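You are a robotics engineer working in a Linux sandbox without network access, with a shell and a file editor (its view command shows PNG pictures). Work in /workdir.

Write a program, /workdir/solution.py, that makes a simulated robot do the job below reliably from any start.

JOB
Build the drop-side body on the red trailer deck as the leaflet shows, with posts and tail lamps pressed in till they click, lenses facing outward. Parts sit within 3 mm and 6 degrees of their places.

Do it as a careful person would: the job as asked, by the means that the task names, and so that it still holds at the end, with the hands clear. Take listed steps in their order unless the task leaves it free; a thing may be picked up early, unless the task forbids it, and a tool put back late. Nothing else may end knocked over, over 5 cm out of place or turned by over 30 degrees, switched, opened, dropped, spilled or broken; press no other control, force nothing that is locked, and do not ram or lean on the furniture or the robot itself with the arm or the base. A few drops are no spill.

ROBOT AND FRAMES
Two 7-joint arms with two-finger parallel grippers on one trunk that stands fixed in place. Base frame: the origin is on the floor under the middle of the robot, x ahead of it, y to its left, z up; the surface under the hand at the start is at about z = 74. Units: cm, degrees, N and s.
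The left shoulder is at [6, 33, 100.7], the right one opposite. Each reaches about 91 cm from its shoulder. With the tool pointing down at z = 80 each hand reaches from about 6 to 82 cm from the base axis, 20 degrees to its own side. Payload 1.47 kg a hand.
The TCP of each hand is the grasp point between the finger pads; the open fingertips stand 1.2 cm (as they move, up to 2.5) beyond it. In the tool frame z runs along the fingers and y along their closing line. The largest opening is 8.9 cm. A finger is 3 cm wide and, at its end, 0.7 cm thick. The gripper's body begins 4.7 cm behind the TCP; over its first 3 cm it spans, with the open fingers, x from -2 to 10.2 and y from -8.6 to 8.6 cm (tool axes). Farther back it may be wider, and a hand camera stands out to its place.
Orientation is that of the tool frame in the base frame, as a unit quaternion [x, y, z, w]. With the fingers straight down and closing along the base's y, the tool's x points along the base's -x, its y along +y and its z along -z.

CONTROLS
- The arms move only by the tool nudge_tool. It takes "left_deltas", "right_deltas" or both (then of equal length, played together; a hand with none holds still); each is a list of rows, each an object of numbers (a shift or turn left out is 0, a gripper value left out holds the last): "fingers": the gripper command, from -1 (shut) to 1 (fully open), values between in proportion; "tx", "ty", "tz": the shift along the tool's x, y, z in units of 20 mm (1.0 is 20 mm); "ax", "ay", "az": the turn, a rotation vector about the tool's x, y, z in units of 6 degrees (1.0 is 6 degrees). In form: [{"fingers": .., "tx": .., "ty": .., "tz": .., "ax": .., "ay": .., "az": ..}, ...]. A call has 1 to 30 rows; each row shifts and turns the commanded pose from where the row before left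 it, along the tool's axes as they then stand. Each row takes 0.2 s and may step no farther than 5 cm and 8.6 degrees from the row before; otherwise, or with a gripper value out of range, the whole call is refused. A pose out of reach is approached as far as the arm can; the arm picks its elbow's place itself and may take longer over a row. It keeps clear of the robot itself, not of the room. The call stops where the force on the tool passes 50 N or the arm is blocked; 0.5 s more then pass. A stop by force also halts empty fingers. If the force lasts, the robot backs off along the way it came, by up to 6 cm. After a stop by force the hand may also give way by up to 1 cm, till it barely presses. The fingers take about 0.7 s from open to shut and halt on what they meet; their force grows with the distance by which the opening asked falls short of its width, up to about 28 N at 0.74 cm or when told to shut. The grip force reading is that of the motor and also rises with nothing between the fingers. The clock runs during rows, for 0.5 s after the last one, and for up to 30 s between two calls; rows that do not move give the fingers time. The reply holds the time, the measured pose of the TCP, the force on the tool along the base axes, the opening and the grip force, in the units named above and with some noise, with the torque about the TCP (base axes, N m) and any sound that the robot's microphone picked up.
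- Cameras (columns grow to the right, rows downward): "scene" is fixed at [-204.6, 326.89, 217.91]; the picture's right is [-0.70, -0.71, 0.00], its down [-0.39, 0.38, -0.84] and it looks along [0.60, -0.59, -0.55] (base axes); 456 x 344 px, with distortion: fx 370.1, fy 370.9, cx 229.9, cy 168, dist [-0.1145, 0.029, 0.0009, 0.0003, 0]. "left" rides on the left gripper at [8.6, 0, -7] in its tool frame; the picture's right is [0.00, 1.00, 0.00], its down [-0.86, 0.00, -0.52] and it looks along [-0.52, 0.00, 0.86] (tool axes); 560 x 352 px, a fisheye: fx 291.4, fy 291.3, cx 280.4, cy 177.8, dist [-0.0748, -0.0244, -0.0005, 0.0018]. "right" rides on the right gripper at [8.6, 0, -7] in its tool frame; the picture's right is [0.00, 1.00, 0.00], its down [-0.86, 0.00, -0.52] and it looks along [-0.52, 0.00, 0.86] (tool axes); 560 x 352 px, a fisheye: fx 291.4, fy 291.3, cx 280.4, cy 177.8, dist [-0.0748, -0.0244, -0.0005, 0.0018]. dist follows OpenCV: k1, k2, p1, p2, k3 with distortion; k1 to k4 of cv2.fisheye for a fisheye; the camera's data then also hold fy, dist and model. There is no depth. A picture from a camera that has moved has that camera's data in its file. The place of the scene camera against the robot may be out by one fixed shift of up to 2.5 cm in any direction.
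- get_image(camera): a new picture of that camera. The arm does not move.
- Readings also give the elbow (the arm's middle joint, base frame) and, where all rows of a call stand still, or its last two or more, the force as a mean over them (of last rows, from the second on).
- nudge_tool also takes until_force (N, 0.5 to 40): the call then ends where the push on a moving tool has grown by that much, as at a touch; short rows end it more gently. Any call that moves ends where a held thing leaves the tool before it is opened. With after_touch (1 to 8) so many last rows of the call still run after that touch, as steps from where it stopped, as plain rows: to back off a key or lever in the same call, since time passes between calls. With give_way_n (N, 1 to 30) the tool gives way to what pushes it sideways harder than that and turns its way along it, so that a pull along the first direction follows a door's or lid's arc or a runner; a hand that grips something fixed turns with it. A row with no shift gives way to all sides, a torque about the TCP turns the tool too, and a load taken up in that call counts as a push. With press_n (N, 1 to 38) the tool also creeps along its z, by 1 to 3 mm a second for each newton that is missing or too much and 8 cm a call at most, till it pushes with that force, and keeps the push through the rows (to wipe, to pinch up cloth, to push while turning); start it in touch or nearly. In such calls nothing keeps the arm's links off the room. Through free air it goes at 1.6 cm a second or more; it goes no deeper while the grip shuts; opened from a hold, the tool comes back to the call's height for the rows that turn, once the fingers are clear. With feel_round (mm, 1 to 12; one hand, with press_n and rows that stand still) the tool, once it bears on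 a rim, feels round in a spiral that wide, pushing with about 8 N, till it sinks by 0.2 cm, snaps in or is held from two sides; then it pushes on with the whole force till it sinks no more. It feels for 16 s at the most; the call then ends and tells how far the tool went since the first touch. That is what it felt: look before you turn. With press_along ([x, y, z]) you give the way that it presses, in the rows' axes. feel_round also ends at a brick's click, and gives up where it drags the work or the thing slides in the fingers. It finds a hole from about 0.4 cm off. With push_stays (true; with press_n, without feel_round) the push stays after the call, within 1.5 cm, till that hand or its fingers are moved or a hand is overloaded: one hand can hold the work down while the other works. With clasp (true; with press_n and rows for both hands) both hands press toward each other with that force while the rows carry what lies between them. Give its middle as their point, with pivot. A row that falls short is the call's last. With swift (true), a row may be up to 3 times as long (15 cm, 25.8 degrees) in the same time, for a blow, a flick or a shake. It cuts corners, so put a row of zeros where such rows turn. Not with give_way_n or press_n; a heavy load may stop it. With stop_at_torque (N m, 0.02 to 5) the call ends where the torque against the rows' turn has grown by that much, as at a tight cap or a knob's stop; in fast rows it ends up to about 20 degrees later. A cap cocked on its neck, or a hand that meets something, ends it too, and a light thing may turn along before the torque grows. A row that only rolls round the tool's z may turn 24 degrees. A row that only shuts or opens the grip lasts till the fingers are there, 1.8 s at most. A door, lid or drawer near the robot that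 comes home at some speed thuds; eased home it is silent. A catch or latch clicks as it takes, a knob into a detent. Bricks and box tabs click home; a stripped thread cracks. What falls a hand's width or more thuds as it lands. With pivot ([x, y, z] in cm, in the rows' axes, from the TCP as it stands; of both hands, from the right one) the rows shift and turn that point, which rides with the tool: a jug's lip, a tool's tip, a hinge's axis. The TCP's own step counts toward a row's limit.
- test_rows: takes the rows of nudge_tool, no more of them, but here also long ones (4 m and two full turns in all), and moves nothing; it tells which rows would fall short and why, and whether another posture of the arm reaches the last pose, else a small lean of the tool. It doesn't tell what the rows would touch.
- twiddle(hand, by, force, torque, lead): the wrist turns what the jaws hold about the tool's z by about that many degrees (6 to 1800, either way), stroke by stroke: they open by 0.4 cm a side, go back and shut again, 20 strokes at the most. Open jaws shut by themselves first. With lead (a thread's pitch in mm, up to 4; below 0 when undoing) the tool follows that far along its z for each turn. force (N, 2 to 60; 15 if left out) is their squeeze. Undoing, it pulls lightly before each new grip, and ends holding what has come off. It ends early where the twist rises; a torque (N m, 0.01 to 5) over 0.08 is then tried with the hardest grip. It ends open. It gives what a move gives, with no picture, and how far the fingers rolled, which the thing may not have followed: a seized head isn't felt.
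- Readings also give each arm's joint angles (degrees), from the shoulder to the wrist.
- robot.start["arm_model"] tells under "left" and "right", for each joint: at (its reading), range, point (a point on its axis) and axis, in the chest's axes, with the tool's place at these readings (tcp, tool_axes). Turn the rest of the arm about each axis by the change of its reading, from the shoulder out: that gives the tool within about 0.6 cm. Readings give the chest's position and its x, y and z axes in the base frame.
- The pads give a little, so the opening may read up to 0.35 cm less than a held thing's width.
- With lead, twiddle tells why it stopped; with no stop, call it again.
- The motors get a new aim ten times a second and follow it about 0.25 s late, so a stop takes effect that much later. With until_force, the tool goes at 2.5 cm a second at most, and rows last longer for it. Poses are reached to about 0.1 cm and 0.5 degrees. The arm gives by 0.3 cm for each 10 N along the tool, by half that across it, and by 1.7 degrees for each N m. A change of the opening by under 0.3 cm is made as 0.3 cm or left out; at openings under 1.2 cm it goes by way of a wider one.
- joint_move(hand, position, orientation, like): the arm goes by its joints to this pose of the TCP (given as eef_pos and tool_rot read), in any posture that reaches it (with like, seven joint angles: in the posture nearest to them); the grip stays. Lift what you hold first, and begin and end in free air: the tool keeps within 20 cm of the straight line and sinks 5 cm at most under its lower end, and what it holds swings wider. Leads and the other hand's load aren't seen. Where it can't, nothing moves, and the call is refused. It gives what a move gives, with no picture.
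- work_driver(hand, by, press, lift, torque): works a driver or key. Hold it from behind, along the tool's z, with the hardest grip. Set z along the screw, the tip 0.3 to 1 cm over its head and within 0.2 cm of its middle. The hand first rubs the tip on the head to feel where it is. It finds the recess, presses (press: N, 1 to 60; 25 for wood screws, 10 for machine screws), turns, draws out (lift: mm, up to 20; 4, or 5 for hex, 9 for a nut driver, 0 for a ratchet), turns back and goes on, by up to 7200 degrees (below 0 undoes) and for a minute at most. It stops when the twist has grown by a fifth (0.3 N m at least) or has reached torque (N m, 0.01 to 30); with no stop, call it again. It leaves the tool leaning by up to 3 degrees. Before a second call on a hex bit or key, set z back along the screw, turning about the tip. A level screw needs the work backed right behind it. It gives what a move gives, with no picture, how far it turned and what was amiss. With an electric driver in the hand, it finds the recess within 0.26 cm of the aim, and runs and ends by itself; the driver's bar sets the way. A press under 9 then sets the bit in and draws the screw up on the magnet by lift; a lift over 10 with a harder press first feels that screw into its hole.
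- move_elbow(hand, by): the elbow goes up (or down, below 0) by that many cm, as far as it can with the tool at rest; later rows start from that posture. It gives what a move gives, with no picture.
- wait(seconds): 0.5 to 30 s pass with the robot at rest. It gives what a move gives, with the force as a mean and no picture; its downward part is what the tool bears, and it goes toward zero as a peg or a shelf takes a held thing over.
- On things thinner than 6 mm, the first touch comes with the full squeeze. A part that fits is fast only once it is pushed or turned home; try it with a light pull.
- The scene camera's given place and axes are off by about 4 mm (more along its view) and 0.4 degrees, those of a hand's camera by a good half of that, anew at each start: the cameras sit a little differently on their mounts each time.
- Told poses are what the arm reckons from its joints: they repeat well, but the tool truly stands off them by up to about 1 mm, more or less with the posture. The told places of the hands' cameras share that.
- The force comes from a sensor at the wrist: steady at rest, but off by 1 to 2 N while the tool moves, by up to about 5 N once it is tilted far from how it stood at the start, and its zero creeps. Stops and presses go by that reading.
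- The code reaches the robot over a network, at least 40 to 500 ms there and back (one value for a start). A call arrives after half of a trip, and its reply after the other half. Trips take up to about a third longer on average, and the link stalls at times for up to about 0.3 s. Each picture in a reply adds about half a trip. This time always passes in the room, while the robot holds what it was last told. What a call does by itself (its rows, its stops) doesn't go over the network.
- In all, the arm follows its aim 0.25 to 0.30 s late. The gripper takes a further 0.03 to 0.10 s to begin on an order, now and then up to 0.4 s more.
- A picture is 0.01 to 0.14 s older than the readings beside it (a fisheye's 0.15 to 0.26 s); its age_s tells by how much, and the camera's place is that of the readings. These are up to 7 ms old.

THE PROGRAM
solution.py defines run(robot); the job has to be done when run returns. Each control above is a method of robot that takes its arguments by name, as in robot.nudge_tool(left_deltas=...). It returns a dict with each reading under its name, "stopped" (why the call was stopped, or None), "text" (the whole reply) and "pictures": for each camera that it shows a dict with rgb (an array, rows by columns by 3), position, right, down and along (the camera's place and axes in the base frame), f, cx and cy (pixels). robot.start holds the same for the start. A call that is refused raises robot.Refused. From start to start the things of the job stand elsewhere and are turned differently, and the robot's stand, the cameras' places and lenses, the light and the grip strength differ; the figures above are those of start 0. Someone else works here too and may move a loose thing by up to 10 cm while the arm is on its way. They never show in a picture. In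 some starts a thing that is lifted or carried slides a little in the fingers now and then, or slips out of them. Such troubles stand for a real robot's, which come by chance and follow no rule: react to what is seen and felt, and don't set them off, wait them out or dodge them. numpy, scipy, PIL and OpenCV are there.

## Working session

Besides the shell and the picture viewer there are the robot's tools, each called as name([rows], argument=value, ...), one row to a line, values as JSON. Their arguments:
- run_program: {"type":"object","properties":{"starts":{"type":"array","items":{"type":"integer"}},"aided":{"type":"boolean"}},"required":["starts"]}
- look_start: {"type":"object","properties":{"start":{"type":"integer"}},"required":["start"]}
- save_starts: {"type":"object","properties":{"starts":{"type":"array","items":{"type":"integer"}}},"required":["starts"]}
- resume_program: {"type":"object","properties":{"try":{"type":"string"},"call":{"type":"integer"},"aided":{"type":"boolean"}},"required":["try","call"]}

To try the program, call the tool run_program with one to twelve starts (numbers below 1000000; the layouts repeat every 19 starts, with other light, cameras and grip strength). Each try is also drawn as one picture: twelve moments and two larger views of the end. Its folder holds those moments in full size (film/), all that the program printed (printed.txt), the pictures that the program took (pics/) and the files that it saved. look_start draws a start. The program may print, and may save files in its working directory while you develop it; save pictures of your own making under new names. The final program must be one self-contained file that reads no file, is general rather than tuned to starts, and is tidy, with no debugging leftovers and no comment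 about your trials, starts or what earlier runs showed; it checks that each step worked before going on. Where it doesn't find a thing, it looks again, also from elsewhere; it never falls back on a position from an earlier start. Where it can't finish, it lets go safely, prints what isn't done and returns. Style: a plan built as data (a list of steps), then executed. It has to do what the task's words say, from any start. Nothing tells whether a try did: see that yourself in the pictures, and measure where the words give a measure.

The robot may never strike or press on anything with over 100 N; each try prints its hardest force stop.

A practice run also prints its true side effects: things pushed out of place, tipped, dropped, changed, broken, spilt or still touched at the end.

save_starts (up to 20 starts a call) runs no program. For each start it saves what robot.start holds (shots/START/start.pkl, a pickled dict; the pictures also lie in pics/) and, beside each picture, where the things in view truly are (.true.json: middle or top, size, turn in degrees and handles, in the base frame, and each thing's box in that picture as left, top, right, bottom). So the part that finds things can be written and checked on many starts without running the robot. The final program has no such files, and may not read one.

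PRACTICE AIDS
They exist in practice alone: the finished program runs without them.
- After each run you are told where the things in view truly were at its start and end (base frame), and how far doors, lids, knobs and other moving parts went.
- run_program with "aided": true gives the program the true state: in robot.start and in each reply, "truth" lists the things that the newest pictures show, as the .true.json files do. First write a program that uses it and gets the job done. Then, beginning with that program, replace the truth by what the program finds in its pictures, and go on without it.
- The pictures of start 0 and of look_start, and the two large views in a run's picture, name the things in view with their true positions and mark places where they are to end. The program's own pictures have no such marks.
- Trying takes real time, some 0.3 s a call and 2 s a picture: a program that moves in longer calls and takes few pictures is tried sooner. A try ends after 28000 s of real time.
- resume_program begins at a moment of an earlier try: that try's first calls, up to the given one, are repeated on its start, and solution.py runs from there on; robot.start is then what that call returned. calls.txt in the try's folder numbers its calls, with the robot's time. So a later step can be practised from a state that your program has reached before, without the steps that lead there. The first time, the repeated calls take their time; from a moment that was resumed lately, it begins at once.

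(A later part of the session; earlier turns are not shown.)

```bash
cd /workdir && cat src/30_vision* src/35_search* src/37_cal*
```

```text
# ---------------------------------------------------------------- pictures

# For each colour: its log(R/G) and log(B/G), their spreads, and its least and greatest brightness
# against the table's.
PALETTE = {
    WOOD: (0.19, -0.29, 0.07, 0.10, 0.25, 3.0),
    BROWN: (0.36, -0.38, 0.10, 0.13, 0.15, 3.0),
    RED: (1.25, -0.08, 0.35, 0.17, 0.20, 3.0),
    AMBER: (0.50, -1.50, 0.17, 0.55, 0.55, 3.0),
    YELLOW: (0.22, -1.50, 0.11, 0.55, 0.45, 3.0),
    GREEN: (-0.75, -0.50, 0.30, 0.16, 0.20, 3.0),
    BLUE: (-0.50, 0.58, 0.22, 0.22, 0.20, 3.0),
    GREY: (-0.01, 0.00, 0.06, 0.07, 0.33, 3.0),
    WHITE: (0.02, -0.04, 0.05, 0.07, 0.65, 9.0),
    BLACK: (0.05, -0.05, 0.16, 0.16, 0.00, 0.40),
}
TABLE_TINT = np.array([1.21, 1.0, 0.75])


def camera_pose(picture):
    axes = np.array([picture["right"], picture["down"], picture["along"]]).T
    return pose(picture["position"], Rotation.from_matrix(axes).as_matrix())


def white_balance(rgb):
    """The gains that give the wooden table, which fills most of the picture, its usual tint."""
    sample = rgb[5:200, 100:460].reshape(-1, 3) + 1.0
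    a, b = np.log(sample[:, 0] / sample[:, 1]), np.log(sample[:, 2] / sample[:, 1])
    wood = (np.abs(a - 0.19) < 0.17) & (np.abs(b + 0.29) < 0.17) & (sample[:, 1] > 50)
    return TABLE_TINT / np.exp([np.median(a[wood]), 0, np.median(b[wood])]) if wood.sum() > 3000 else np.ones(3)


def tint_error(seen, expected):
    """How far a tint is off; being still more vivid than a vivid colour hardly counts."""
    error = seen - expected
    return np.where(error * expected > 0, 0.3 * error, error) if abs(expected) > 0.55 else error


class View:
    """One picture of a hand camera, with the pose of the tool from which it was taken."""

    def __init__(self, hand, picture, tool, mount, balance, opening=8.9):
        self.hand, self.tool, self.mount, self.opening = hand, tool, mount, opening
        self.focal = np.array([picture["f"], picture["fy"]])
        self.centre = np.array([picture["cx"], picture["cy"]])
        self.dist = np.asarray(picture["dist"], float)
        self.image = (picture["rgb"] * balance).astype(np.float32)

    @property
    def camera(self):
        return self.tool @ self.mount

    @cached_property
    def fingers(self):
        return Solids.of(finger_pieces(self.opening)).at(self.tool)

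    @cached_property
    def coarse_rays(self):
        height, width = self.image.shape[:2]
        return self.rays(np.stack(np.meshgrid(np.arange(2, width, 4), np.arange(2, height, 4)), axis=-1))

    def render(self, solids):
        """Maps of the range and the colour that these solids and the hand's own fingers would show."""
        ranges, colours, _ = Solids.join([solids, self.fingers]).cast(self.camera[:3, 3], self.coarse_rays.reshape(-1, 3))
        return [cv2.resize(values.reshape(self.coarse_rays.shape[:2]).astype(np.float32), self.image.shape[1::-1],
                           interpolation=cv2.INTER_NEAREST) for values in (ranges, colours)]

    def shows(self, point):
        ray = point - self.camera[:3, 3]
        return self.pixels(point)[1] and self.fingers.cast(self.camera[:3, 3], unit(ray)[None])[0][0] > np.linalg.norm(ray)

    def _stretch(self, angle):
        return 1 + np.polyval(np.r_[self.dist[::-1], 0], angle * angle)

    def pixels(self, points):
        """Where points of the base frame lie in the picture, and whether they lie well inside it."""
        local = carry(inverse(self.camera), points)
        radius = np.hypot(local[..., 0], local[..., 1]) + 1e-9
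        angle = np.arctan2(radius, local[..., 2])
        pixels = self.centre + self.focal * local[..., :2] * (angle * self._stretch(angle) / radius)[..., None]
        height, width = self.image.shape[:2]
        inside = (angle < 1.03) & (pixels > 4).all(axis=-1) & (pixels < (width - 5, height - 5)).all(axis=-1)
        return pixels, inside

    def rays(self, pixels):
        """The unit directions, in the base frame, in which these pixels look."""
        flat = (pixels - self.centre) / self.focal
        bent = np.linalg.norm(flat, axis=-1) + 1e-9
        angle = bent.copy()
        for _ in range(10):
            angle = bent / self._stretch(angle)
        local = np.concatenate([flat * (np.sin(angle) / bent)[..., None], np.cos(angle)[..., None]], axis=-1)
        return local @ self.camera[:3, :3].T

    @cached_property
    def likeness(self):
        """For each colour, a map of how well each pixel agrees with it, from 0 to 1."""
        smooth = cv2.GaussianBlur(self.image, (0, 0), 0.9)
        logs = np.log(smooth + 6)
        a, b = logs[..., 0] - logs[..., 1], logs[..., 2] - logs[..., 1]
        value = smooth.max(axis=2)
        wood = (np.abs(a - 0.19) < 0.1) & (np.abs(b + 0.29) < 0.12) & (value > 45)
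        level = float(np.median(value[wood])) if wood.sum() > 2000 else 120.0
        grain = (2.0 / (smooth.mean(axis=2) + 6)) ** 2
        maps = np.empty((ANY + 1,) + a.shape, np.float32)
        for colour, (a0, b0, sa, sb, darkest, brightest) in PALETTE.items():
            off = tint_error(a, a0) ** 2 / (sa * sa + grain) + tint_error(b, b0) ** 2 / (sb * sb + grain)
            lit = np.clip((value / level - darkest) / 0.1 + 1, 0, 1)
            lit *= np.clip((brightest - value / level) / 0.15 + 1, 0, 1)
            maps[colour] = lit / (1 + (off / 4) ** 2)
        maps[HOLE] = np.clip((0.75 - value / level) / 0.3, 0, 1)
        maps[STEEL] = np.maximum(maps[GREY], maps[WHITE])
        maps[ANY] = 0.6
        return maps

    def agreement(self, colours, pixels):
        height, width = self.image.shape[:2]
        column = np.clip(np.rint(pixels[..., 0]).astype(int), 0, width - 1)
        row = np.clip(np.rint(pixels[..., 1]).astype(int), 0, height - 1)
        return self.likeness[colours, row, column]


@dataclass
class Edges:
    """The points of a model's edges that a view should show, with the colours on their two sides."""
    points: np.ndarray
    ways: np.ndarray
    before: np.ndarray
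    after: np.ndarray
    weights: np.ndarray


def expected_edges(view, shape, T, others):
    """The edges of a shape at pose T that the view shows clear of other edges."""
    eye, focal = view.camera[:3, 3], view.focal[0]
    points, ways = carry(T, shape.edge_points), shape.edge_ways @ T[:3, :3].T
    on_axis = shape.edge_radii > 0
    middles, axes, radii = points[on_axis], ways[on_axis], shape.edge_radii[on_axis, None]
    aside = np.cross(middles - eye, axes)
    sine = np.minimum(radii / np.linalg.norm(aside, axis=1, keepdims=True), 1)
    middles, aside = middles + radii * sine * np.cross(unit(aside), axes), unit(aside) * radii * np.sqrt(1 - sine ** 2)
    order = np.r_[np.nonzero(~on_axis)[0], np.tile(np.nonzero(on_axis)[0], 2)]
    points, ways = np.vstack([points[~on_axis], middles + aside, middles - aside]), ways[order]
    steps, sharp = shape.edge_steps[order], shape.edge_radii[order] == 0
    ranges = np.linalg.norm(points - eye, axis=1)
    rays = (points - eye) / ranges[:, None]
    across = np.cross(rays, ways)
    length = focal * steps * np.linalg.norm(across, axis=1) / ranges
    stride = np.maximum(1, (3.0 / (length + 1e-6)).astype(int))
    keep = view.pixels(points)[1] & (np.arange(len(points)) // 4 % stride == 0) & (stride < 12)
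    scene = Solids.join([shape.solids.at(T), others])
    keep[keep] = scene.cast(eye, rays[keep])[0] > ranges[keep] - 0.08
    points, ways, rays, across = points[keep], ways[keep], rays[keep], unit(across[keep])
    sides = [scene.cast(eye, unit(rays + offset / focal * across))[1:] for offset in (-2.6, -0.4, 0.4, 2.6)]
    (c0, n0), (c1, n1), (c2, n2), (c3, n3) = sides
    flat = ((n0 * n1).sum(axis=1) > 0.9) & ((n2 * n3).sum(axis=1) > 0.9)
    crease = sharp[keep] & (c1 == c2) & ((n1 * n2).sum(axis=1) < 0.5) & flat & ~np.isin(c1, (BLACK, HOLE, STEEL, ANY))
    alike = np.isin(c1, (BLACK, HOLE)) & np.isin(c2, (BLACK, HOLE))
    good = (c0 == c1) & (c2 == c3) & ((c1 != c2) | crease) & ~alike
    weights = np.minimum(length * stride, 5.0)[keep] / 5.0 * np.where(crease, 0.4, 1.0)
    back = inverse(T)
    return Edges(carry(back, points[good]), ways[good] @ T[:3, :3], c1[good], c2[good], weights[good])


def match_edges(view, edges, T, reach):
    """Looks across each expected edge for the real one, up to reach pixels off.

    Returns the rays to the edges found, and how much each is to be trusted (0 to 1).
    """
    points, ways = carry(T, edges.points), edges.ways @ T[:3, :3].T
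    pixels = view.pixels(points)[0]
    along = unit(view.pixels(points + 0.01 * ways)[0] - pixels)
    across = np.c_[-along[:, 1], along[:, 0]]
    steps = np.arange(-2 * int(reach) - 6, 2 * int(reach) + 7) / 2
    line = (pixels[:, None] + steps[None, :, None] * across[:, None]).astype(np.float32)
    profile = sum(cv2.remap(view.image, line + (offset * along[:, None]).astype(np.float32), None,
                            cv2.INTER_LINEAR, borderMode=cv2.BORDER_REPLICATE) for offset in (-1.5, 0, 1.5)) / 3
    jump = (profile[:, 8:-4] + profile[:, 9:-3] - profile[:, 4:-8] - profile[:, 3:-9]) / 2
    level = (profile[:, 8:-4] + profile[:, 4:-8]).mean(axis=2) / 2 + 25
    shade = jump.mean(axis=2, keepdims=True)
    strength = np.sqrt(shade[..., 0] ** 2 + ((jump - shade) ** 2).sum(axis=2)) / level
    fits = ((0.15 + view.agreement(edges.before[:, None], line[:, 1:-11]))
            * (0.15 + view.agreement(edges.after[:, None], line[:, 11:-1]))) / 1.3
    peak = np.zeros(strength.shape, bool)
    peak[:, 1:-1] = (strength[:, 1:-1] >= strength[:, :-2]) & (strength[:, 1:-1] > strength[:, 2:])
    worth = peak * fits * np.clip((strength - 0.05) / 0.2, 0, 1)
    best = (worth * np.exp(-0.7 * (steps[6:-6] / reach) ** 2)).argmax(axis=1)
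    rows = np.arange(len(best))
    window = profile[rows[:, None], best[:, None] + np.arange(1, 12)]
    low, high = window[:, :2].mean(axis=1), window[:, -2:].mean(axis=1)
    share = np.einsum("nkc,nc->nk", window[:, 1:-1] - low[:, None], high - low)
    share /= ((high - low) ** 2).sum(axis=1)[:, None] + 1e-6
    offset = steps[6:-6][best] + np.clip(0.5 * (0.5 - share).sum(axis=1), -1, 1)
    return view.rays(pixels + offset[:, None] * across), np.sqrt(worth[rows, best])


def edge_errors(view, edges, T, rays):
    """The misfit of each edge in pixels, and its gradient for a shift of the edge's point."""
    points = carry(T, edges.points)
    offsets = points - view.camera[:3, 3]
    slope = unit(np.cross(rays, edges.ways @ T[:3, :3].T)) * view.focal[0]
    slope /= np.linalg.norm(offsets, axis=1)[:, None]
    return (slope * offsets).sum(axis=1), slope, points


def twist_slopes(frame, slope, points):
    """The gradient of the misfits for a twist of the points in the given frame."""
    slope, arm = slope @ frame[:3, :3], carry(inverse(frame), points)
    return np.c_[slope, np.radians(np.cross(arm, slope))]


@dataclass
class Fit:
    T: np.ndarray
    support: float      # the share of the expected edges that were found in place
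    amount: float       # how much edge was expected
    spread: np.ndarray  # the uncertainty left in each of the six freedoms
    merit: float = 0.0

    def good(self, support=0.45, amount=6.0):
        return self.support >= support and self.amount >= amount


def fit_shape(shape, guess, freedom, sights, reaches=(6, 3, 2), pivot=None):
    """Refines the pose of a shape from its edges.

    sights lists (view, other solids).  freedom gives the spread of the guess along and about the
    axes of pivot, a frame that rides with the shape.
    """
    pivot = np.eye(4) if pivot is None else pivot
    freedom, state = np.maximum(np.asarray(freedom, float), 1e-4), np.zeros(6)
    T, normal, found, amount = guess, np.diag(freedom ** -2), 0.0, 0.0
    for reach in reaches:
        matched = []
        for view, others in sights:
            edges = expected_edges(view, shape, T, others)
            if len(edges.points):
                matched.append((view, edges) + match_edges(view, edges, T, reach))
        for scale in (0.5 * reach, 0.35 * reach, 0.25 * reach):
            normal, pull, found, amount = np.diag(freedom ** -2), -state / freedom ** 2, 0.0, 0.0
            for view, edges, rays, trust in matched:
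                error, slope, points = edge_errors(view, edges, T, rays)
                slopes = twist_slopes(T @ pivot, slope, points)
                weight = edges.weights * trust / (1 + (error / scale) ** 2) ** 2
                normal += slopes.T @ (slopes * weight[:, None])
                pull -= slopes.T @ (weight * error)
                found += float(edges.weights @ (np.minimum(1.5 * trust, 1) * (np.abs(error) < 1.2)))
                amount += float(edges.weights.sum())
            state = state + np.linalg.solve(normal, pull)
            T = guess @ pivot @ twist(state) @ inverse(pivot)
    return Fit(T, found / max(amount, 1e-6), amount, np.sqrt(np.diag(np.linalg.inv(normal))))


# ---------------------------------------------------------------- finding things

TABLE = Solids.of([block(WOOD, (15, 115), (-80, 130), (TABLE_Z - 4, TABLE_Z))])
WORK_AREA = np.array([(26.0, -66.0), (100.0, 60.0)])
KIT_WIDTH = 98.0  # the stretch of the table, from its right end on, that holds only this kit
CELL = 0.4


class ColourMap:
    """What a set of views shows on level planes, leaving out known things: how well each place agrees with a colour."""

    def __init__(self, views, known, area):
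        self.views, self.known = views, known
        self.grid = np.stack(np.meshgrid(*(np.arange(low, high, CELL) for low, high in area.T)), axis=-1)
        self.open_pixels = [cv2.erode(((colours == WOOD) | (ranges > 1e3)).astype(np.float32), np.ones((5, 5)))
                            for ranges, colours in (view.render(known) for view in views)]
        self.planes, self.layers = {}, {}

    def _plane(self, height):
        points = np.dstack([self.grid, np.full(self.grid.shape[:2], height)])
        for view, open_pixels in zip(self.views, self.open_pixels):
            pixels, inside = view.pixels(points)
            pixels = pixels.astype(np.float32)
            nearness = (1600 / ((points - view.camera[:3, 3]) ** 2).sum(axis=2)) ** 1.5
            yield view, pixels, (inside * cv2.remap(open_pixels, pixels, None, cv2.INTER_NEAREST) * nearness).astype(np.float32)

    def layer(self, colour, height):
        height = round(height * 2) / 2
        if (colour, height) not in self.layers:
            if height not in self.planes:
                self.planes = {height: list(self._plane(height))}
            sights = self.planes[height]
            total = sum(w * cv2.remap(v.likeness[colour], pixels, None, cv2.INTER_LINEAR) for v, pixels, w in sights)
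            self.layers[colour, height] = total / (sum(w for _, _, w in sights) + 0.05)
        return self.layers[colour, height]


def stencils(shape, rest, colours):
    """For each telling colour, at two heights: where on that plane the shape shows the colour."""
    solids, faces = shape.solids.at(rest), carry(rest, shape.face_points)
    size = int(np.ceil((np.linalg.norm(faces[:, :2], axis=1).max() + 2.0) / CELL))
    grid = np.stack(np.meshgrid(*[np.arange(-size, size + 1) * CELL] * 2), axis=-1).reshape(-1, 2)
    eyes = [np.array([0, 0, 45.0])] + [carry(turn(z=a), (18, 0, 45)) for a in range(0, 360, 60)]
    for colour in colours:
        for height in {round(2 * h) / 2 for h in np.percentile(faces[shape.face_colours == colour, 2], (50, 85))}:
            points = np.c_[grid, np.full(len(grid), height)]
            seen = [solids.cast(eye + rest[:3, 3] * UP, unit(points - eye - rest[:3, 3] * UP))[1] for eye in eyes]
            share = np.mean(np.array(seen) == colour, axis=0).reshape(2 * size + 1, -1).astype(np.float32)
            if share.max() > 0.3:
                inner = share ** 2
                ring = cv2.dilate((share > 0.4 * share.max()).astype(np.float32), np.ones((7, 7))) * (1 - share) ** 3
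                yield colour, height, inner / inner.sum() - 0.8 * ring / ring.sum()


def likely_poses(colour_map, shape, rest, colours, period, count):
    """The most promising poses of a shape that lies as in rest, at any place and heading."""
    kernels = list(stencils(shape, rest, colours))
    layers = [colour_map.layer(colour, height) for colour, height, _ in kernels]
    size = len(kernels[0][2])
    step = min(20.0, np.degrees(1.0 / (CELL * size / 2 - 1.6)))
    found = []
    for yaw in np.linspace(0, period, max(1, int(np.ceil(period / step))), endpoint=False):
        warp = cv2.getRotationMatrix2D((size // 2, size // 2), -yaw, 1)
        scores = [cv2.filter2D(layer, -1, cv2.warpAffine(kernel, warp, (size, size)), borderType=cv2.BORDER_CONSTANT)
                  for layer, (_, _, kernel) in zip(layers, kernels)]
        score = np.exp(np.log(np.maximum(scores, 0) + 0.03).mean(axis=0)) - 0.03
        rows, columns = np.nonzero((score >= cv2.dilate(score, np.ones((5, 5)))) & (score > 0.04))
        found += [(score[r, c], yaw, colour_map.grid[r, c]) for r, c in zip(rows, columns)]
    chosen = []
    for score, yaw, place in sorted(found, key=lambda entry: -entry[0])[:3000]:
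        if all(np.linalg.norm(place - p) > 1.5 or abs((yaw - y + period / 2) % period - period / 2) > 2.5 * step
               for _, y, p in chosen):
            chosen.append((score, yaw, place))
        if len(chosen) == count:
            break
    return [(score, shift(*place) @ turn(z=yaw) @ rest) for score, yaw, place in chosen]


def colour_agreement(shape, T, sights):
    """How well the faces of a shape show their colours, and how many cm2 of them are in sight."""
    total = area = 0.0
    for view, others in sights:
        points, eye = carry(T, shape.face_points), view.camera[:3, 3]
        pixels, inside = view.pixels(points)
        rays = unit(points - eye)
        facing = -(rays * (shape.face_normals @ T[:3, :3].T)).sum(axis=1)
        keep = inside & (facing > 0.1) & (shape.face_colours != ANY)
        keep &= np.arange(len(keep)) % (1 + keep.sum() // 400) == 0
        met = Solids.join([shape.solids.at(T), others]).cast(eye, rays[keep])[0]
        keep[keep] = met > np.linalg.norm(points[keep] - eye, axis=1) - 0.05
        weights = (facing * shape.face_areas)[keep]
        total += float(weights @ view.agreement(shape.face_colours[keep], pixels[keep]))
        area += float(weights.sum())
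    return total / (area + 1e-6), area


def best_views(views, point, count):
    """The views that show this point largest."""
    def worth(view):
        off_centre = np.linalg.norm((view.pixels(point)[0] - view.centre) / view.focal)
        return (1.3 - off_centre ** 2) / np.linalg.norm(point - view.camera[:3, 3])
    return sorted((view for view in views if view.shows(point)), key=worth, reverse=True)[:count]


def level_pivot(shape, T):
    """A frame in the middle of the shape whose axes are those of the base."""
    return pose(shape.centre, T[:3, :3].T)


def verify(shape, guess, freedom, views, others, reaches=(7, 4, 2)):
    """Fits the shape near a guess.  The fit's merit tells how well both edges and colours agree."""
    pivot = level_pivot(shape, guess)
    sights = [(view, Solids.join([others, view.fingers])) for view in best_views(views, (guess @ pivot)[:3, 3], 4)]
    fit = fit_shape(shape, guess, freedom, sights, reaches, pivot)
    fit.merit = fit.support * colour_agreement(shape, fit.T, sights)[0] * min(1.0, fit.amount / 8) if sights else 0.0
    return fit


def search(colour_map, shape, rests, colours, tries=6):
    """Fits of a shape, best first.  rests lists how it may lie, with the yaw after which that looks the same."""
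    fits = []
    for rest, period in rests:
        seeds = likely_poses(colour_map, shape, rest, colours, period, tries)
        fits += [verify(shape, T, (0.6, 0.6, 0.06, 0.3, 0.3, 8), colour_map.views, colour_map.known)
                 for score, T in seeds if score > 0.4 * seeds[0][0]]
    return sorted(fits, key=lambda fit: -fit.merit)


def find_leaflet(views, known):
    """The leaflet leans on its stand at the back of the table and faces the robot."""
    shape = LEAFLET.shape
    sights = [(view, Solids.join([known, view.fingers])) for view in best_views(views, np.array([86.0, 0.0, 80.0]), 4)]
    guesses = [shift(x, y, TABLE_Z) @ turn(z=yaw)
               for x in range(74, 99, 3) for y in range(-30, 31, 5) for yaw in (-16, -8, 0, 8, 16)]
    face = shape.face_points[shape.face_normals[:, 0] < -0.5][::7]
    strip = np.array([(x, y, 0) for x in (-1.5, -3.0) for y in np.linspace(-21, 21, 15)]
                     + [(x, y, 0) for x in (1.0, 4.0, 7.0) for y in (-25, -23, 23, 25)])

    def share(points, colours):
        seen = [np.maximum(*(view.agreement(colour, pixels[inside]) for colour in colours))
                for view, _ in sights for pixels, inside in [view.pixels(points)]]
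        return np.concatenate(seen).sum() / (sum(map(len, seen)) + 10)

    guesses.sort(key=lambda T: -share(carry(T, face), (WHITE, GREY)) * share(carry(T, strip), (WOOD, BROWN)) ** 2)
    best, guesses = Fit(guesses[0], 0.0, 0.0, np.ones(6)), guesses[:6]
    for _ in range(3):
        for guess in guesses:
            level = shift(guess[0, 3], guess[1, 3], TABLE_Z) @ turn(z=heading(guess))
            fit = verify(shape, level, (2, 3, 0.2, 0.3, 1.5, 5), [view for view, _ in sights], known, (20, 12, 6, 3))
            best = max(best, fit, key=lambda fit: fit.support)
            if best.support > 0.85:
                return best
        guesses = [best.T @ shift(x, y) @ turn(z=yaw) for y in (-4, 4, 0, -8, 8) for x, yaw in ((0, 0), (-3, 0), (2, -10), (2, 10))]
    return best


def table_end(views, known):
    """Where the table ends on the right; a wall stands there."""
    colour_map = ColourMap(views, known, np.array([(35.0, -76.0), (90.0, -46.0)]))
    bare = np.percentile(colour_map.layer(WOOD, TABLE_Z), 75, axis=1) < 0.55
    return colour_map.grid[bare, 0, 1].max(initial=-76.0)


def find_clutter(views, known):
    """The wall, and columns that enclose whatever else stands on the table: all that no view sees past."""
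    edge = table_end(views, known)
    cell, levels = 1.5, TABLE_Z + np.arange(0.8, 34, 2.0)
    xs, ys = np.arange(36, 101, cell), np.arange(edge + KIT_WIDTH, 78, cell)
    voxels = np.stack(np.meshgrid(xs, ys, levels, indexing="ij"), axis=-1)
    free, seen = np.zeros(voxels.shape[:3], bool), np.zeros(voxels.shape[:3], int)
    for view in views:
        ranges, colours = view.render(known)
        wooden = cv2.erode(((view.likeness[WOOD] > 0.4) & (view.likeness[HOLE] < 0.85)).astype(np.uint8), np.ones((3, 3))) > 0
        explained = wooden | (cv2.dilate(((colours != WOOD) & (ranges < 1e3)).astype(np.uint8), np.ones((9, 9))) > 0)
        pixels, inside = view.pixels(voxels)
        column, row = np.rint(pixels[inside]).astype(int).T
        nearest = cv2.erode(ranges, np.ones((9, 9)))[row, column]
        in_front = np.linalg.norm(voxels[inside] - view.camera[:3, 3], axis=1) < nearest + 2.0
        seen[inside] += in_front
        free[inside] |= in_front & explained[row, column] & (nearest < 1e3)
    solid = ~free & (seen[..., :1] > 0)
    for level in (3, 2, 1, 0):
        solid[..., level] |= solid[..., level + 1] & (seen[..., level + 1] > 1)
    filled = np.cumprod(solid, axis=2).sum(axis=2)
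    pieces = [block(ANY, (-30, 120), (edge - 20, edge), (TABLE_Z - 4, 200))]
    for y, counts in zip(ys, filled.T):
        for count, run in itertools.groupby(zip(counts, xs), key=lambda entry: entry[0]):
            run = [x for _, x in run]
            if count:
                pieces.append(block(ANY, (run[0] - cell / 2, run[-1] + cell / 2), (y - cell / 2, y + cell / 2),
                                    (TABLE_Z, levels[count - 1] + 1.0)))
    return pieces


def calibrate(shape, T, views):
    """Finds the deck's pose and the true mounts of the cameras together, from many views of the deck.

    The views are corrected in place.  Returns the deck's pose and the mount of each hand.
    """
    mounts = {view.hand: view.mount for view in views}
    hands, tools = list(mounts), [view.tool for view in views]
    T = guess = shift(T[0, 3], T[1, 3], TABLE_Z + DECK_HEIGHT) @ turn(z=heading(T))
    freedom = np.r_[1, 1, 0.03, 0.02, 0.02, 2, np.tile([0.2, 0.2, 0.4, 0.25, 0.25, 0.25], len(hands)),
                    np.full(6 * len(views), 0.05)]
    state = np.zeros((1 + len(hands) + len(views), 6))
    slots = [(1 + hands.index(view.hand), 1 + len(hands) + i) for i, view in enumerate(views)]
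    for reach in (10, 6, 3, 2, 2):
        expected = [expected_edges(view, shape, T, Solids.join([TABLE, view.fingers])) for view in views]
        matched = [(view, slot, edges) + match_edges(view, edges, T, reach)
                   for view, slot, edges in zip(views, slots, expected) if len(edges.points)]
        for scale in (0.5 * reach, 0.3 * reach):
            normal, pull = np.diag(freedom ** -2), -state.ravel() / freedom ** 2
            for view, (mount, tool), edges, rays, trust in matched:
                error, slope, points = edge_errors(view, edges, T, rays)
                slopes = np.zeros((len(error),) + state.shape)
                slopes[:, 0] = twist_slopes(T, slope, points)
                slopes[:, mount] = -twist_slopes(view.camera, slope, points)
                slopes[:, tool] = -twist_slopes(view.tool, slope, points)
                slopes, weight = slopes.reshape(len(error), -1), edges.weights * trust / (1 + (error / scale) ** 2) ** 2
                normal += slopes.T @ (slopes * weight[:, None])
                pull -= slopes.T @ (weight * error)
            state += np.linalg.solve(normal, pull).reshape(state.shape)
            T = guess @ twist(state[0])
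            for view, told, (mount, tool) in zip(views, tools, slots):
                view.mount, view.tool = mounts[view.hand] @ twist(state[mount]), told @ twist(state[tool])
    return T, {view.hand: view.mount for view in views}
```

```bash
cd /workdir && cat src/40_arms* src/50_bench* src/60_routes* src/62_travel*
```

```text
# ---------------------------------------------------------------- the arms

WRIST = 24.7  # how far the wrist's middle lies behind the TCP


class Kinematics:
    """The joints of one arm.  Every method works on many postures at once."""

    def __init__(self, start, hand):
        model = start["arm_model"][hand]
        chest = pose(start["chest position"], np.array(start["chest axes"]).T)
        self.rest, self.limits = np.array(model["at"]), np.array(model["range"])
        self.points, self.axes = carry(chest, model["point"]), unit(np.array(model["axis"]) @ chest[:3, :3].T)
        self.tool = chest @ pose(model["tcp"], Rotation.from_matrix(np.array(model["tool_axes"]).T).as_matrix())
        self.shoulder = self.points[0]

    def forward(self, joints):
        """The tool's poses, and the points and axes of the joints."""
        count = len(joints)
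        R, t = np.tile(np.eye(3), (count, 1, 1)), np.zeros((count, 3))
        points, axes = np.empty((count, 7, 3)), np.empty((count, 7, 3))
        for i, angle in enumerate(np.radians(joints - self.rest).T):
            points[:, i], axes[:, i] = R @ self.points[i] + t, R @ self.axes[i]
            K = np.cross(np.eye(3), self.axes[i])
            R = R @ (np.eye(3) + np.sin(angle)[:, None, None] * K + (1 - np.cos(angle))[:, None, None] * (K @ K))
            t = points[:, i] - R @ self.points[i]
        tools = np.tile(np.eye(4), (count, 1, 1))
        tools[:, :3, :3], tools[:, :3, 3] = R @ self.tool[:3, :3], R @ self.tool[:3, 3] + t
        return tools, points, axes

    def slack(self, tools):
        """How much farther the arm could stretch at these poses."""
        way = tools[..., :3, 2]
        wrist = tools[..., :3, 3] - WRIST * way - self.shoulder
        along = (wrist * way).sum(axis=-1)
        across = np.sqrt(np.maximum((wrist * wrist).sum(axis=-1) - along ** 2, 0))
        return 64.8 - np.hypot(along, across - 7.6)

    def solve(self, tools):
        """Elbow-up postures for these poses, and the strain of each: infinite where there is none."""
        tools = np.asarray(tools).reshape(-1, 4, 4)
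        joints, strain = np.zeros((len(tools), 7)), np.full(len(tools), np.inf)
        slack = self.slack(tools)
        some = slack > 0.5
        goal, free = tools[some], [0, 1, 3, 4, 5, 6]
        wrist = goal[:, :3, 3] - WRIST * goal[:, :3, 2] - self.shoulder
        q = np.tile([0.0, 15, 0, 90, 0, 70, 0], (len(goal), 1))
        q[:, 0] = np.degrees(np.arctan2(wrist[:, 1], wrist[:, 0])) * self.axes[0, 2]
        now, _, axes = self.forward(q)
        between_x = np.swapaxes(now[:, :3, :3], 1, 2) @ goal[:, :3, :3]
        roll = np.arctan2(between_x[:, 1, 0] - between_x[:, 0, 1], between_x[:, 0, 0] + between_x[:, 1, 1])
        q[:, 6] = np.degrees(roll) * np.sign(self.axes[6] @ self.tool[:3, 2])
        busy = np.ones(len(goal), bool)
        for _ in range(30):
            if not busy.any():
                break
            now, points, axes = self.forward(q[busy])
            twisted = Rotation.from_matrix(goal[busy, :3, :3] @ np.swapaxes(now[:, :3, :3], 1, 2)).as_rotvec()
            error = np.c_[goal[busy, :3, 3] - now[:, :3, 3], 30 * twisted]
            J = np.concatenate([np.cross(axes, now[:, None, :3, 3] - points), 30 * axes], axis=2)[:, free]
            step = np.degrees(np.linalg.solve(J @ np.swapaxes(J, 1, 2) + np.eye(6), J @ error[..., None])[..., 0])
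            step *= np.minimum(1, 25 / (np.abs(step).max(axis=1, keepdims=True) + 1e-9))
            q[np.ix_(busy, free)] += step
            q[:, 3] = np.clip(q[:, 3], 24, 175)
            busy[busy] = np.linalg.norm(error, axis=1) > 0.05
        q[:, [0, 4, 6]] = (q[:, [0, 4, 6]] + 180) % 360 - 180
        margin = np.minimum(q - self.limits[:, 0], self.limits[:, 1] - q).min(axis=1)
        cost = (np.maximum(0, 3 - slack[some]) * 6 + np.maximum(0, 30 - margin) * 0.6
                + np.maximum(0, 35 - q[:, 5]) * 0.6 + np.maximum(0, 12 - q[:, 5]) * 3)
        joints[some], strain[some] = q, np.where(~busy & (margin > 8) & (q[:, 5] > 1), cost, np.inf)
        return joints, strain


class Arm:
    """One arm: its latest readings, the pose that it was last told, its camera and what it holds."""

    def __init__(self, robot, hand):
        self.robot, self.hand = robot, hand
        self.kinematics = Kinematics(robot.start, hand)
        self.side = np.sign(self.kinematics.shoulder[1])
        self.partner = self.load = self.grip = None
        self.clicked = False
        self.read(robot.start)
        self.aim = self.T
        picture = robot.start["pictures"][hand]
        self.told_mount = self.mount = inverse(self.T) @ camera_pose(picture)
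        self.balance = white_balance(picture["rgb"])

    def read(self, reply):
        rotation = Rotation.from_quat(reply[self.hand + "_tool_rot"]).as_matrix()
        self.T = pose(reply[self.hand + "_eef_pos"], rotation)
        self.joints = np.array(reply[self.hand + "_joint angles"], float)
        self.opening = float(reply[self.hand + "_width"])
        self.force = np.array(reply[self.hand + "_wrist_force"], float)

    def _call(self, control, **arguments):
        reply = control(**arguments)
        self.read(reply)
        self.partner.read(reply)
        self.stopped = reply.get("stopped")
        self.clicked |= any(sound in str(reply.get("heard")) for sound in ("snap", "click"))

    @property
    def body(self):
        """The room that the hand and its load need, in the tool's frame."""
        hand = hand_body(round(self.opening, 1))
        return hand if self.load is None else Body.join([hand, self.load.kind.shape.body.at(self.load.local)])

    @property
    def solids(self):
        return Solids.of(finger_pieces(self.opening) + housing_pieces()).at(self.T)

    def look(self):
        picture = self.robot.get_image(camera=self.hand)["pictures"][self.hand]
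        self.T = camera_pose(picture) @ inverse(self.told_mount)
        return View(self.hand, picture, self.T, self.mount, self.balance, self.opening)

    def _play(self, rows, **options):
        self._call(self.robot.nudge_tool, **{self.hand + "_deltas": rows}, **options)

    def slide(self, *targets, pace=4.0, still=0, **options):
        """Moves the tool in straight lines through the targets, at so many cm a row; False if it was stopped."""
        rows, passed = [], [self.aim]
        for target in targets:
            count = max(1, int(np.ceil(max(distance(self.aim, target) / pace, angle_between(self.aim, target) / 8))))
            way = [between(self.aim, target, i / count) for i in range(count + 1)]
            rows += [dict(zip(("tx", "ty", "tz", "ax", "ay", "az"),
                              map(float, six_of(inverse(a) @ b) / (2, 2, 2, 6, 6, 6)))) for a, b in zip(way, way[1:])]
            self.aim = target
            passed += way[1:]
        rows += [{"tz": 0.0} for _ in range(still)]
        for first in range(0, len(rows), 30):
            self._play(rows[first:first + 30], **options)
            if self.stopped and "row's line" in self.stopped and targets:
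                line = [between(a, b, share) for a, b in zip(passed, passed[1:]) for share in np.linspace(0, 1, 21)]
                self.aim = min(line, key=lambda T: distance(T, self.T))
            elif self.stopped or "press_n" in options:
                self.aim = self.T
            if self.stopped:
                return False
        return True

    def set_fingers(self, opening):
        self._play([{"fingers": float(np.clip(2 * opening / WIDE_OPEN - 1, -1, 1))}])
        if self.stopped:
            self.aim = self.T

    def swing(self, target):
        """Goes to a pose by the joints, into an elbow-up posture; False if it did not get there."""
        joints, strain = self.kinematics.solve(target)
        like = {"like": [float(q) for q in joints[0]]} if np.isfinite(strain[0]) else {}
        try:
            self._call(self.robot.joint_move, hand=self.hand, position=[float(x) for x in target[:3, 3]],
                       orientation=[float(x) for x in Rotation.from_matrix(target[:3, :3]).as_quat()], **like)
        except self.robot.Refused:
            return False
        arrived = not self.stopped and distance(self.T, target) < 1.0
        self.aim = target if arrived else self.T
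        return arrived


# ---------------------------------------------------------------- what is where

@dataclass(eq=False)
class Thing:
    """A thing on the bench.  It rides with its parent, if it has one: a holder, the deck or an arm."""
    kind: Kind
    local: np.ndarray
    parent: object = None
    seat: np.ndarray = None

    @property
    def T(self):
        return self.local if self.parent is None else self.parent.T @ self.local

    def put(self, T, parent):
        self.local, self.parent = (T if parent is None else inverse(parent.T) @ T), parent


class Bench:
    """All that is known of the table and the things on it.  Until they are seen, its right end and its back count as taken."""

    def __init__(self, arms):
        self.arms, self.things, self.deck = arms, [], None
        self.clutter = [block(ANY, (-30, 120), (-70, -53), (70, 200)), block(ANY, (86, 120), (-70, 130), (70, 102))]

    @property
    def comb(self):
        return next(thing for thing in self.things if thing.kind is COMB)

    def add(self, kind, T):
        thing = Thing(kind, T)
        self.things += [thing] + [Thing(part, local, thing) for part, local in kind.load]
        return thing

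    def family(self, thing):
        return [thing] + [other for other in self.things if other.parent is thing]

    def shape_of(self, thing):
        """The shape of a thing together with all that it bears."""
        return Shape.group([(member.kind.shape, inverse(thing.T) @ member.T) for member in self.family(thing)])

    def solids(self, without=()):
        return Solids.join([TABLE] + [thing.kind.shape.solids.at(thing.T) for thing in self.things if thing not in without])

    def room(self, without=()):
        """All that a hand has to keep clear of, apart from the other hand."""
        fixed = Solids.join([TABLE, Solids.of(self.clutter)])
        tops = fixed.frames[:, :3, 3] + fixed.halves * UP
        return Body.join([Body(fixed, tops)] + [thing.kind.shape.body.at(thing.T)
                                                for thing in self.things if thing not in without])

    def top(self):
        """The height of the highest thing of the kit that stands on the table."""
        return max([TABLE_Z + 10] + [carry(thing.T, thing.kind.shape.body.points)[:, 2].max() for thing in self.things
                                     if thing.kind is not LEAFLET and not isinstance(thing.parent, Arm)])


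# ---------------------------------------------------------------- the way of a part to its seat

PASS_COST, REST_COST, DRAG_COST = 20.0, 25.0, 5.0
HARD, DEAREST = 25.0, 200.0
MIDDLE = np.array([46.0, 0.0])


@dataclass(eq=False)
class Move:
    """One act of one arm: "take", "offer", "rest", "drag" or "seat", with the part at the given pose."""
    act: str
    arm: Arm
    grip: Grip
    place: np.ndarray
    seat: np.ndarray = None


def hover(tool):
    """The pose from which a hand looks before it goes in."""
    return shift(-2, 0, 3) @ tool @ shift(z=-5)


def threshold(tool):
    """The pose from which a hand goes straight in."""
    return tool @ shift(z=-3)


def strains(arm, tools, lift=3.0):
    """How hard it is for the arm to come to each of these poses and to rise from it."""
    tools = np.array(tools).reshape(-1, 4, 4)
    costs, downward = np.full(len(tools), np.inf), tools[:, 2, 2] < 0.1
    tools = tools[downward]
    stages = np.stack([tools, hover(tools), shift(z=lift) @ tools])
    camera_low = np.maximum(0, -tools[:, 2, 0])
    costs[downward] = arm.kinematics.solve(stages)[1].reshape(3, -1).max(axis=0) + 6 * camera_low
    return costs


def has_room(grip, place, room):
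    """Whether a hand can come to this grip on a part at this place."""
    tool = place @ grip.tool
    hand = hand_body(grip.opening)
    return not any(body.touches(room) for body in (grip.body.at(place), hand.at(threshold(tool)), hand.at(hover(tool))))


class Router:
    """Searches for the cheapest moves that bring a part to one of the seats.

    A part goes there in one hand if it can; else it is passed to the other hand or laid down and taken anew.
    """

    def __init__(self, bench, part, seats, shunned=()):
        self.bench, self.part, self.seats, self.shunned = bench, part, seats, shunned
        self.grips, self.room = part.kind.grips, bench.room(without=[part])
        self.verdicts = {}

    def route(self):
        """The cost and the moves; no moves if there is no way."""
        queue, order, reached = [], itertools.count(), set()

        def extend(route, cost, options):
            for extra, moves in options:
                if cost + extra < DEAREST:
                    heapq.heappush(queue, (cost + extra, next(order), route, moves))

        arm = self.part.parent
        extend([], 0.0, self.onward(arm, arm.grip) if isinstance(arm, Arm) else self.takes(self.part.T, self.shunned))
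        while queue:
            cost, _, route, moves = heapq.heappop(queue)
            first, last = moves[0], moves[-1]
            state = (last.arm, last.grip.hold) if last.act == "take" else id(last.place)
            if state in reached or not self.is_free(last):
                continue
            if first.place is None:
                extend(route, cost, self.meetings(*moves))
            elif last.act == "seat":
                return cost, route + moves
            else:
                reached.add(state)
                extend(route + moves, cost, self.onward(last.arm, last.grip) if last.act == "take" else self.takes(last.place))
        return np.inf, []

    def is_free(self, move):
        if move not in self.verdicts:
            self.verdicts[move] = has_room(move.grip, move.place, self.room)
        return self.verdicts[move]

    def takes(self, place, shunned=()):
        return [(strain + grip.cost + 15 * shunned.count(grip), [Move("take", arm, grip, place)]) for arm in self.bench.arms
                for grip, strain in zip(self.grips, strains(arm, [place @ grip.tool for grip in self.grips]))]

    @cached_property
    def seatings(self):
        """For each arm and hold: the ways to seat the part, with their costs."""
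        seatings = defaultdict(list)
        for arm, seat in itertools.product(self.bench.arms, self.seats):
            place = self.bench.deck.T @ seat
            tools = place @ np.array([grip.tool for grip in self.grips])
            lean = np.degrees(np.arccos(np.clip(-tools[:, 2, 2], -1, 1)))
            for grip, cost in zip(self.grips, strains(arm, tools, self.part.kind.entry + 2) + (lean / 12) ** 2):
                if cost < DEAREST:
                    seatings[arm, grip.hold].append((cost, Move("seat", arm, grip, place, seat)))
        return seatings

    def best_seating(self, arm, grip):
        """The cheapest way to seat the part from this grip: a list of one or none."""
        options = sorted(self.seatings[arm, grip.hold], key=lambda option: option[0])
        return list(itertools.islice((option for option in options if self.is_free(option[1])), 1))

    def onward(self, arm, grip):
        """What can follow once this arm holds the part by this grip."""
        options = [(cost, [move]) for cost, move in self.best_seating(arm, grip)]
        options += [(PASS_COST + cost + other.cost, [Move("offer", arm, grip, None), Move("take", arm.partner, other, None), move])
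                    for other in self.grips if np.linalg.norm((grip.tool - other.tool)[:3] @ (0, 0, -WRIST, 1)) > 22
                    for cost, move in self.best_seating(arm.partner, other)]
        rests = [Move("rest", arm, twin, place) for twin in self.grips if twin.hold == grip.hold for place in self.rest_places]
        return options + [(REST_COST + strain, [move])
                          for move, strain in zip(rests, strains(arm, [move.place @ move.grip.tool for move in rests]))]

    def meetings(self, offer, take, seating):
        """These moves at the best place where both hands can hold the part, with the cost: a list of one or none."""
        if not (has_room_beside(offer.grip, take.grip) and has_room_beside(take.grip, offer.grip)):
            return []
        left, right = (carry(move.grip.tool, (0, 0, -WRIST)) for move in sorted((offer, take), key=lambda move: move.arm.hand))
        middle, across = (offer.grip.tool[:3, 3] + take.grip.tool[:3, 3]) / 2, unit(left - right)
        ahead = unit(np.cross(across, (left + right) / 2 - middle))
        upright = inverse(pose(middle, np.c_[ahead, across, np.cross(ahead, across)]))
        places = np.array([shift(x, 0, z) @ turn(y=-roll) @ upright
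                           for x in (42, 50, 58) for z in (86, 92, 98, 104) for roll in (0, 25, 50)])
        costs = sum(strains(move.arm, places @ move.grip.tool) for move in (offer, take)) / 2 + 0.2 * (places[:, 2, 3] - 86)
        both = Body.join([self.part.kind.shape.body] + [offer.grip.body, take.grip.body])
        for i in np.argsort(costs):
            if costs[i] < DEAREST and not both.at(places[i]).touches(self.room, 3.0):
                return [(costs[i], [replace(offer, place=places[i]), replace(take, place=places[i]), seating])]
        return []

    @cached_property
    def rest_places(self):
        """Poses in which the part could be laid down on free spots of the table or of the deck's planks."""
        kind, deck = self.part.kind, self.bench.deck.T
        spots = [np.array([x, y, TABLE_Z]) for x in range(36, 67, 5) for y in range(-30, 31, 5)]
        spots += [carry(deck, (x, 0, 0)) for x in (-8, 0, 8)]
        size = np.linalg.norm(kind.shape.face_points - kind.shape.centre, axis=1).max()
        ring = np.array([(r * np.cos(a), r * np.sin(a), z) for r in np.arange(0, size + 3.5, 1.0)
                         for a in spaced(np.pi, 0.25) for z in (0.5, 3.0)])
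        free = (spot for spot in sorted(spots, key=lambda spot: np.linalg.norm(spot[:2] - MIDDLE))
                if not self.room.solids.meet(spot + ring, 0.3))
        return [shift(*spot[:2]) @ turn(z=yaw) @ rest for spot in itertools.islice(free, 2)
                for rest, period in kind.lying(spot[2] + 0.04) for yaw in range(0, period, 30)]


def has_room_beside(grip, other):
    """Whether a hand can come to one grip of a part while the other hand has the other grip."""
    hand = hand_body(grip.opening)
    return not any(body.touches(other.body) for body in (grip.body, hand.at(threshold(grip.tool)), hand.at(grip.tool @ shift(z=-7))))


def drags(bench, holder, shifts):
    """For each of these shifts by which a hand can drag the holder, first along y and then along x: the move."""
    around, nearby = bench.room(without=bench.family(holder)), bench.room(without=[holder])
    body, grips = bench.shape_of(holder).body, holder.kind.grips
    takes = [(strain + grip.cost, Move("drag", arm, grip, holder.T)) for arm in bench.arms
             for grip, strain in zip(grips, strains(arm, [holder.T @ grip.tool for grip in grips])) if strain < DEAREST]
    takes = [move for _, move in sorted(takes, key=lambda option: option[0]) if has_room(move.grip, move.place, nearby)]
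    for by in shifts:
        way = [by * (x, y, 0) + 0.7 * UP for x, y in ((1, 1), (0.5, 1), (0, 1), (0, 0.5))]
        if not any(body.at(moved(holder.T, stage)).touches(around, 0.4) for stage in way):
            ends = (replace(take, place=moved(take.place, by)) for take in takes)
            yield from itertools.islice((move for move in ends if has_room(move.grip, move.place, around)
                                         and strains(move.arm, move.place @ move.grip.tool)[0] < DEAREST), 1)


def plan_moves(bench, part, seats, shunned=()):
    """The next moves for a part: its route to a seat or, where that is hard, a drag of the comb that eases it."""
    cost, moves = Router(bench, part, seats, shunned).route()
    comb = bench.comb
    if cost > HARD if part.parent is comb else not moves and not isinstance(part.parent, Arm):
        shifts = sorted((np.array([x, y, 0.0]) for x in range(0, -13, -2) for y in range(-12, 13, 2)), key=np.linalg.norm)
        home = comb.T
        for drag in drags(bench, comb, shifts[1:]):
            toll = DRAG_COST + 4 * distance(home, drag.place)
            if cost - toll < (HARD / 3 if part.parent is comb else DEAREST):
                break
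            comb.put(drag.place, None)
            eased = Router(bench, part, seats, shunned).route()[0] + toll
            comb.put(home, None)
            cost, moves = min((cost, moves), (eased, [drag]), key=lambda option: option[0])
    return moves


# ---------------------------------------------------------------- getting about

class Trouble(Exception):
    """A move did not go as planned; planning anew may help."""


class Impasse(Exception):
    """The job cannot be finished."""


TRUNK = Shape.of([block(ANY, (-20, 14), 24, (60, 150))], 4.0).body


def straight(A, B):
    count = 1 + int(max(distance(A, B) / 2.5, angle_between(A, B) / 12))
    return [between(A, B, (i + 1) / count) for i in range(count)]


class Pilot:
    """Takes a hand from place to place without touching anything."""

    def __init__(self, bench):
        self.bench = bench

    def room_for(self, arm):
        return Body.join([self.bench.room(without=[arm.load]), hand_body(round(arm.partner.opening, 1)).at(arm.partner.T), TRUNK])

    @staticmethod
    def aloft(arm, T, height, pull):
        """The pose T, raised till all that the hand bears is at this height, and drawn in to within easy reach."""
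        T = moved(T, UP * max(0.0, height - arm.body.at(T).points[:, 2].min()))
        inward = np.array([44 - T[0, 3], 22 * arm.side - T[1, 3], 0])
        poses = [moved(T, unit(inward) * min(by, np.linalg.norm(inward))) for by in pull + np.arange(0, 40, 2)]
        joints, strain = arm.kinematics.solve(poses)
        best = int(np.argmin(np.maximum(strain, 15)))
        return poses[best], joints[best], np.isfinite(strain[best])

    def ways(self, arm, target):
        """Pairs of poses over the hand and over its target, between which the arm can swing clear of everything."""
        room, body = self.room_for(arm), arm.body
        for pull, rise in sorted(itertools.product((0, 8, 16, 28), (3, 8, 15)), key=sum):
            (first, here, _), (last, there, reached) = (self.aloft(arm, T, self.bench.top() + rise, pull) for T in (arm.aim, target))
            if abs(here - arm.joints).max() > 60:
                here = arm.joints
            swing = arm.kinematics.forward(np.linspace(here, there, 3 + int(abs(there - here).max() / 8)))[0]
            if reached and not (any(body.at(T).touches(room, 1.5) for T in swing[1:])
                                or any(body.at(T).touches(room) for T in straight(arm.aim, first) + straight(target, last))):
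                yield first, last

    def travel(self, arm, target):
        """Brings the hand to the target, which lies in free air."""
        near = distance(arm.aim, target) < 12 and angle_between(arm.aim, target) < 20
        if not near or any(arm.body.at(T).touches(self.room_for(arm)) for T in straight(arm.aim, target)):
            for first, last in self.ways(arm, target):
                if distance(arm.aim, first) > 0.5:
                    arm.slide(first, pace=2.5)
                if arm.swing(last):
                    break
            else:
                raise Trouble("there is no clear way for the %s hand" % arm.hand)
        before = arm.aim
        if distance(before, target) > 0.05 and not arm.slide(target, until_force=7):
            arm.slide(before, pace=2.0)
            raise Trouble("the %s hand met something on its way" % arm.hand)

    def park(self, arm):
        spot = shift(27, 40 * arm.side, 108) @ turn(z=180) @ DOWN
        if distance(arm.T, spot) > 1:
            self.travel(arm, spot)
```

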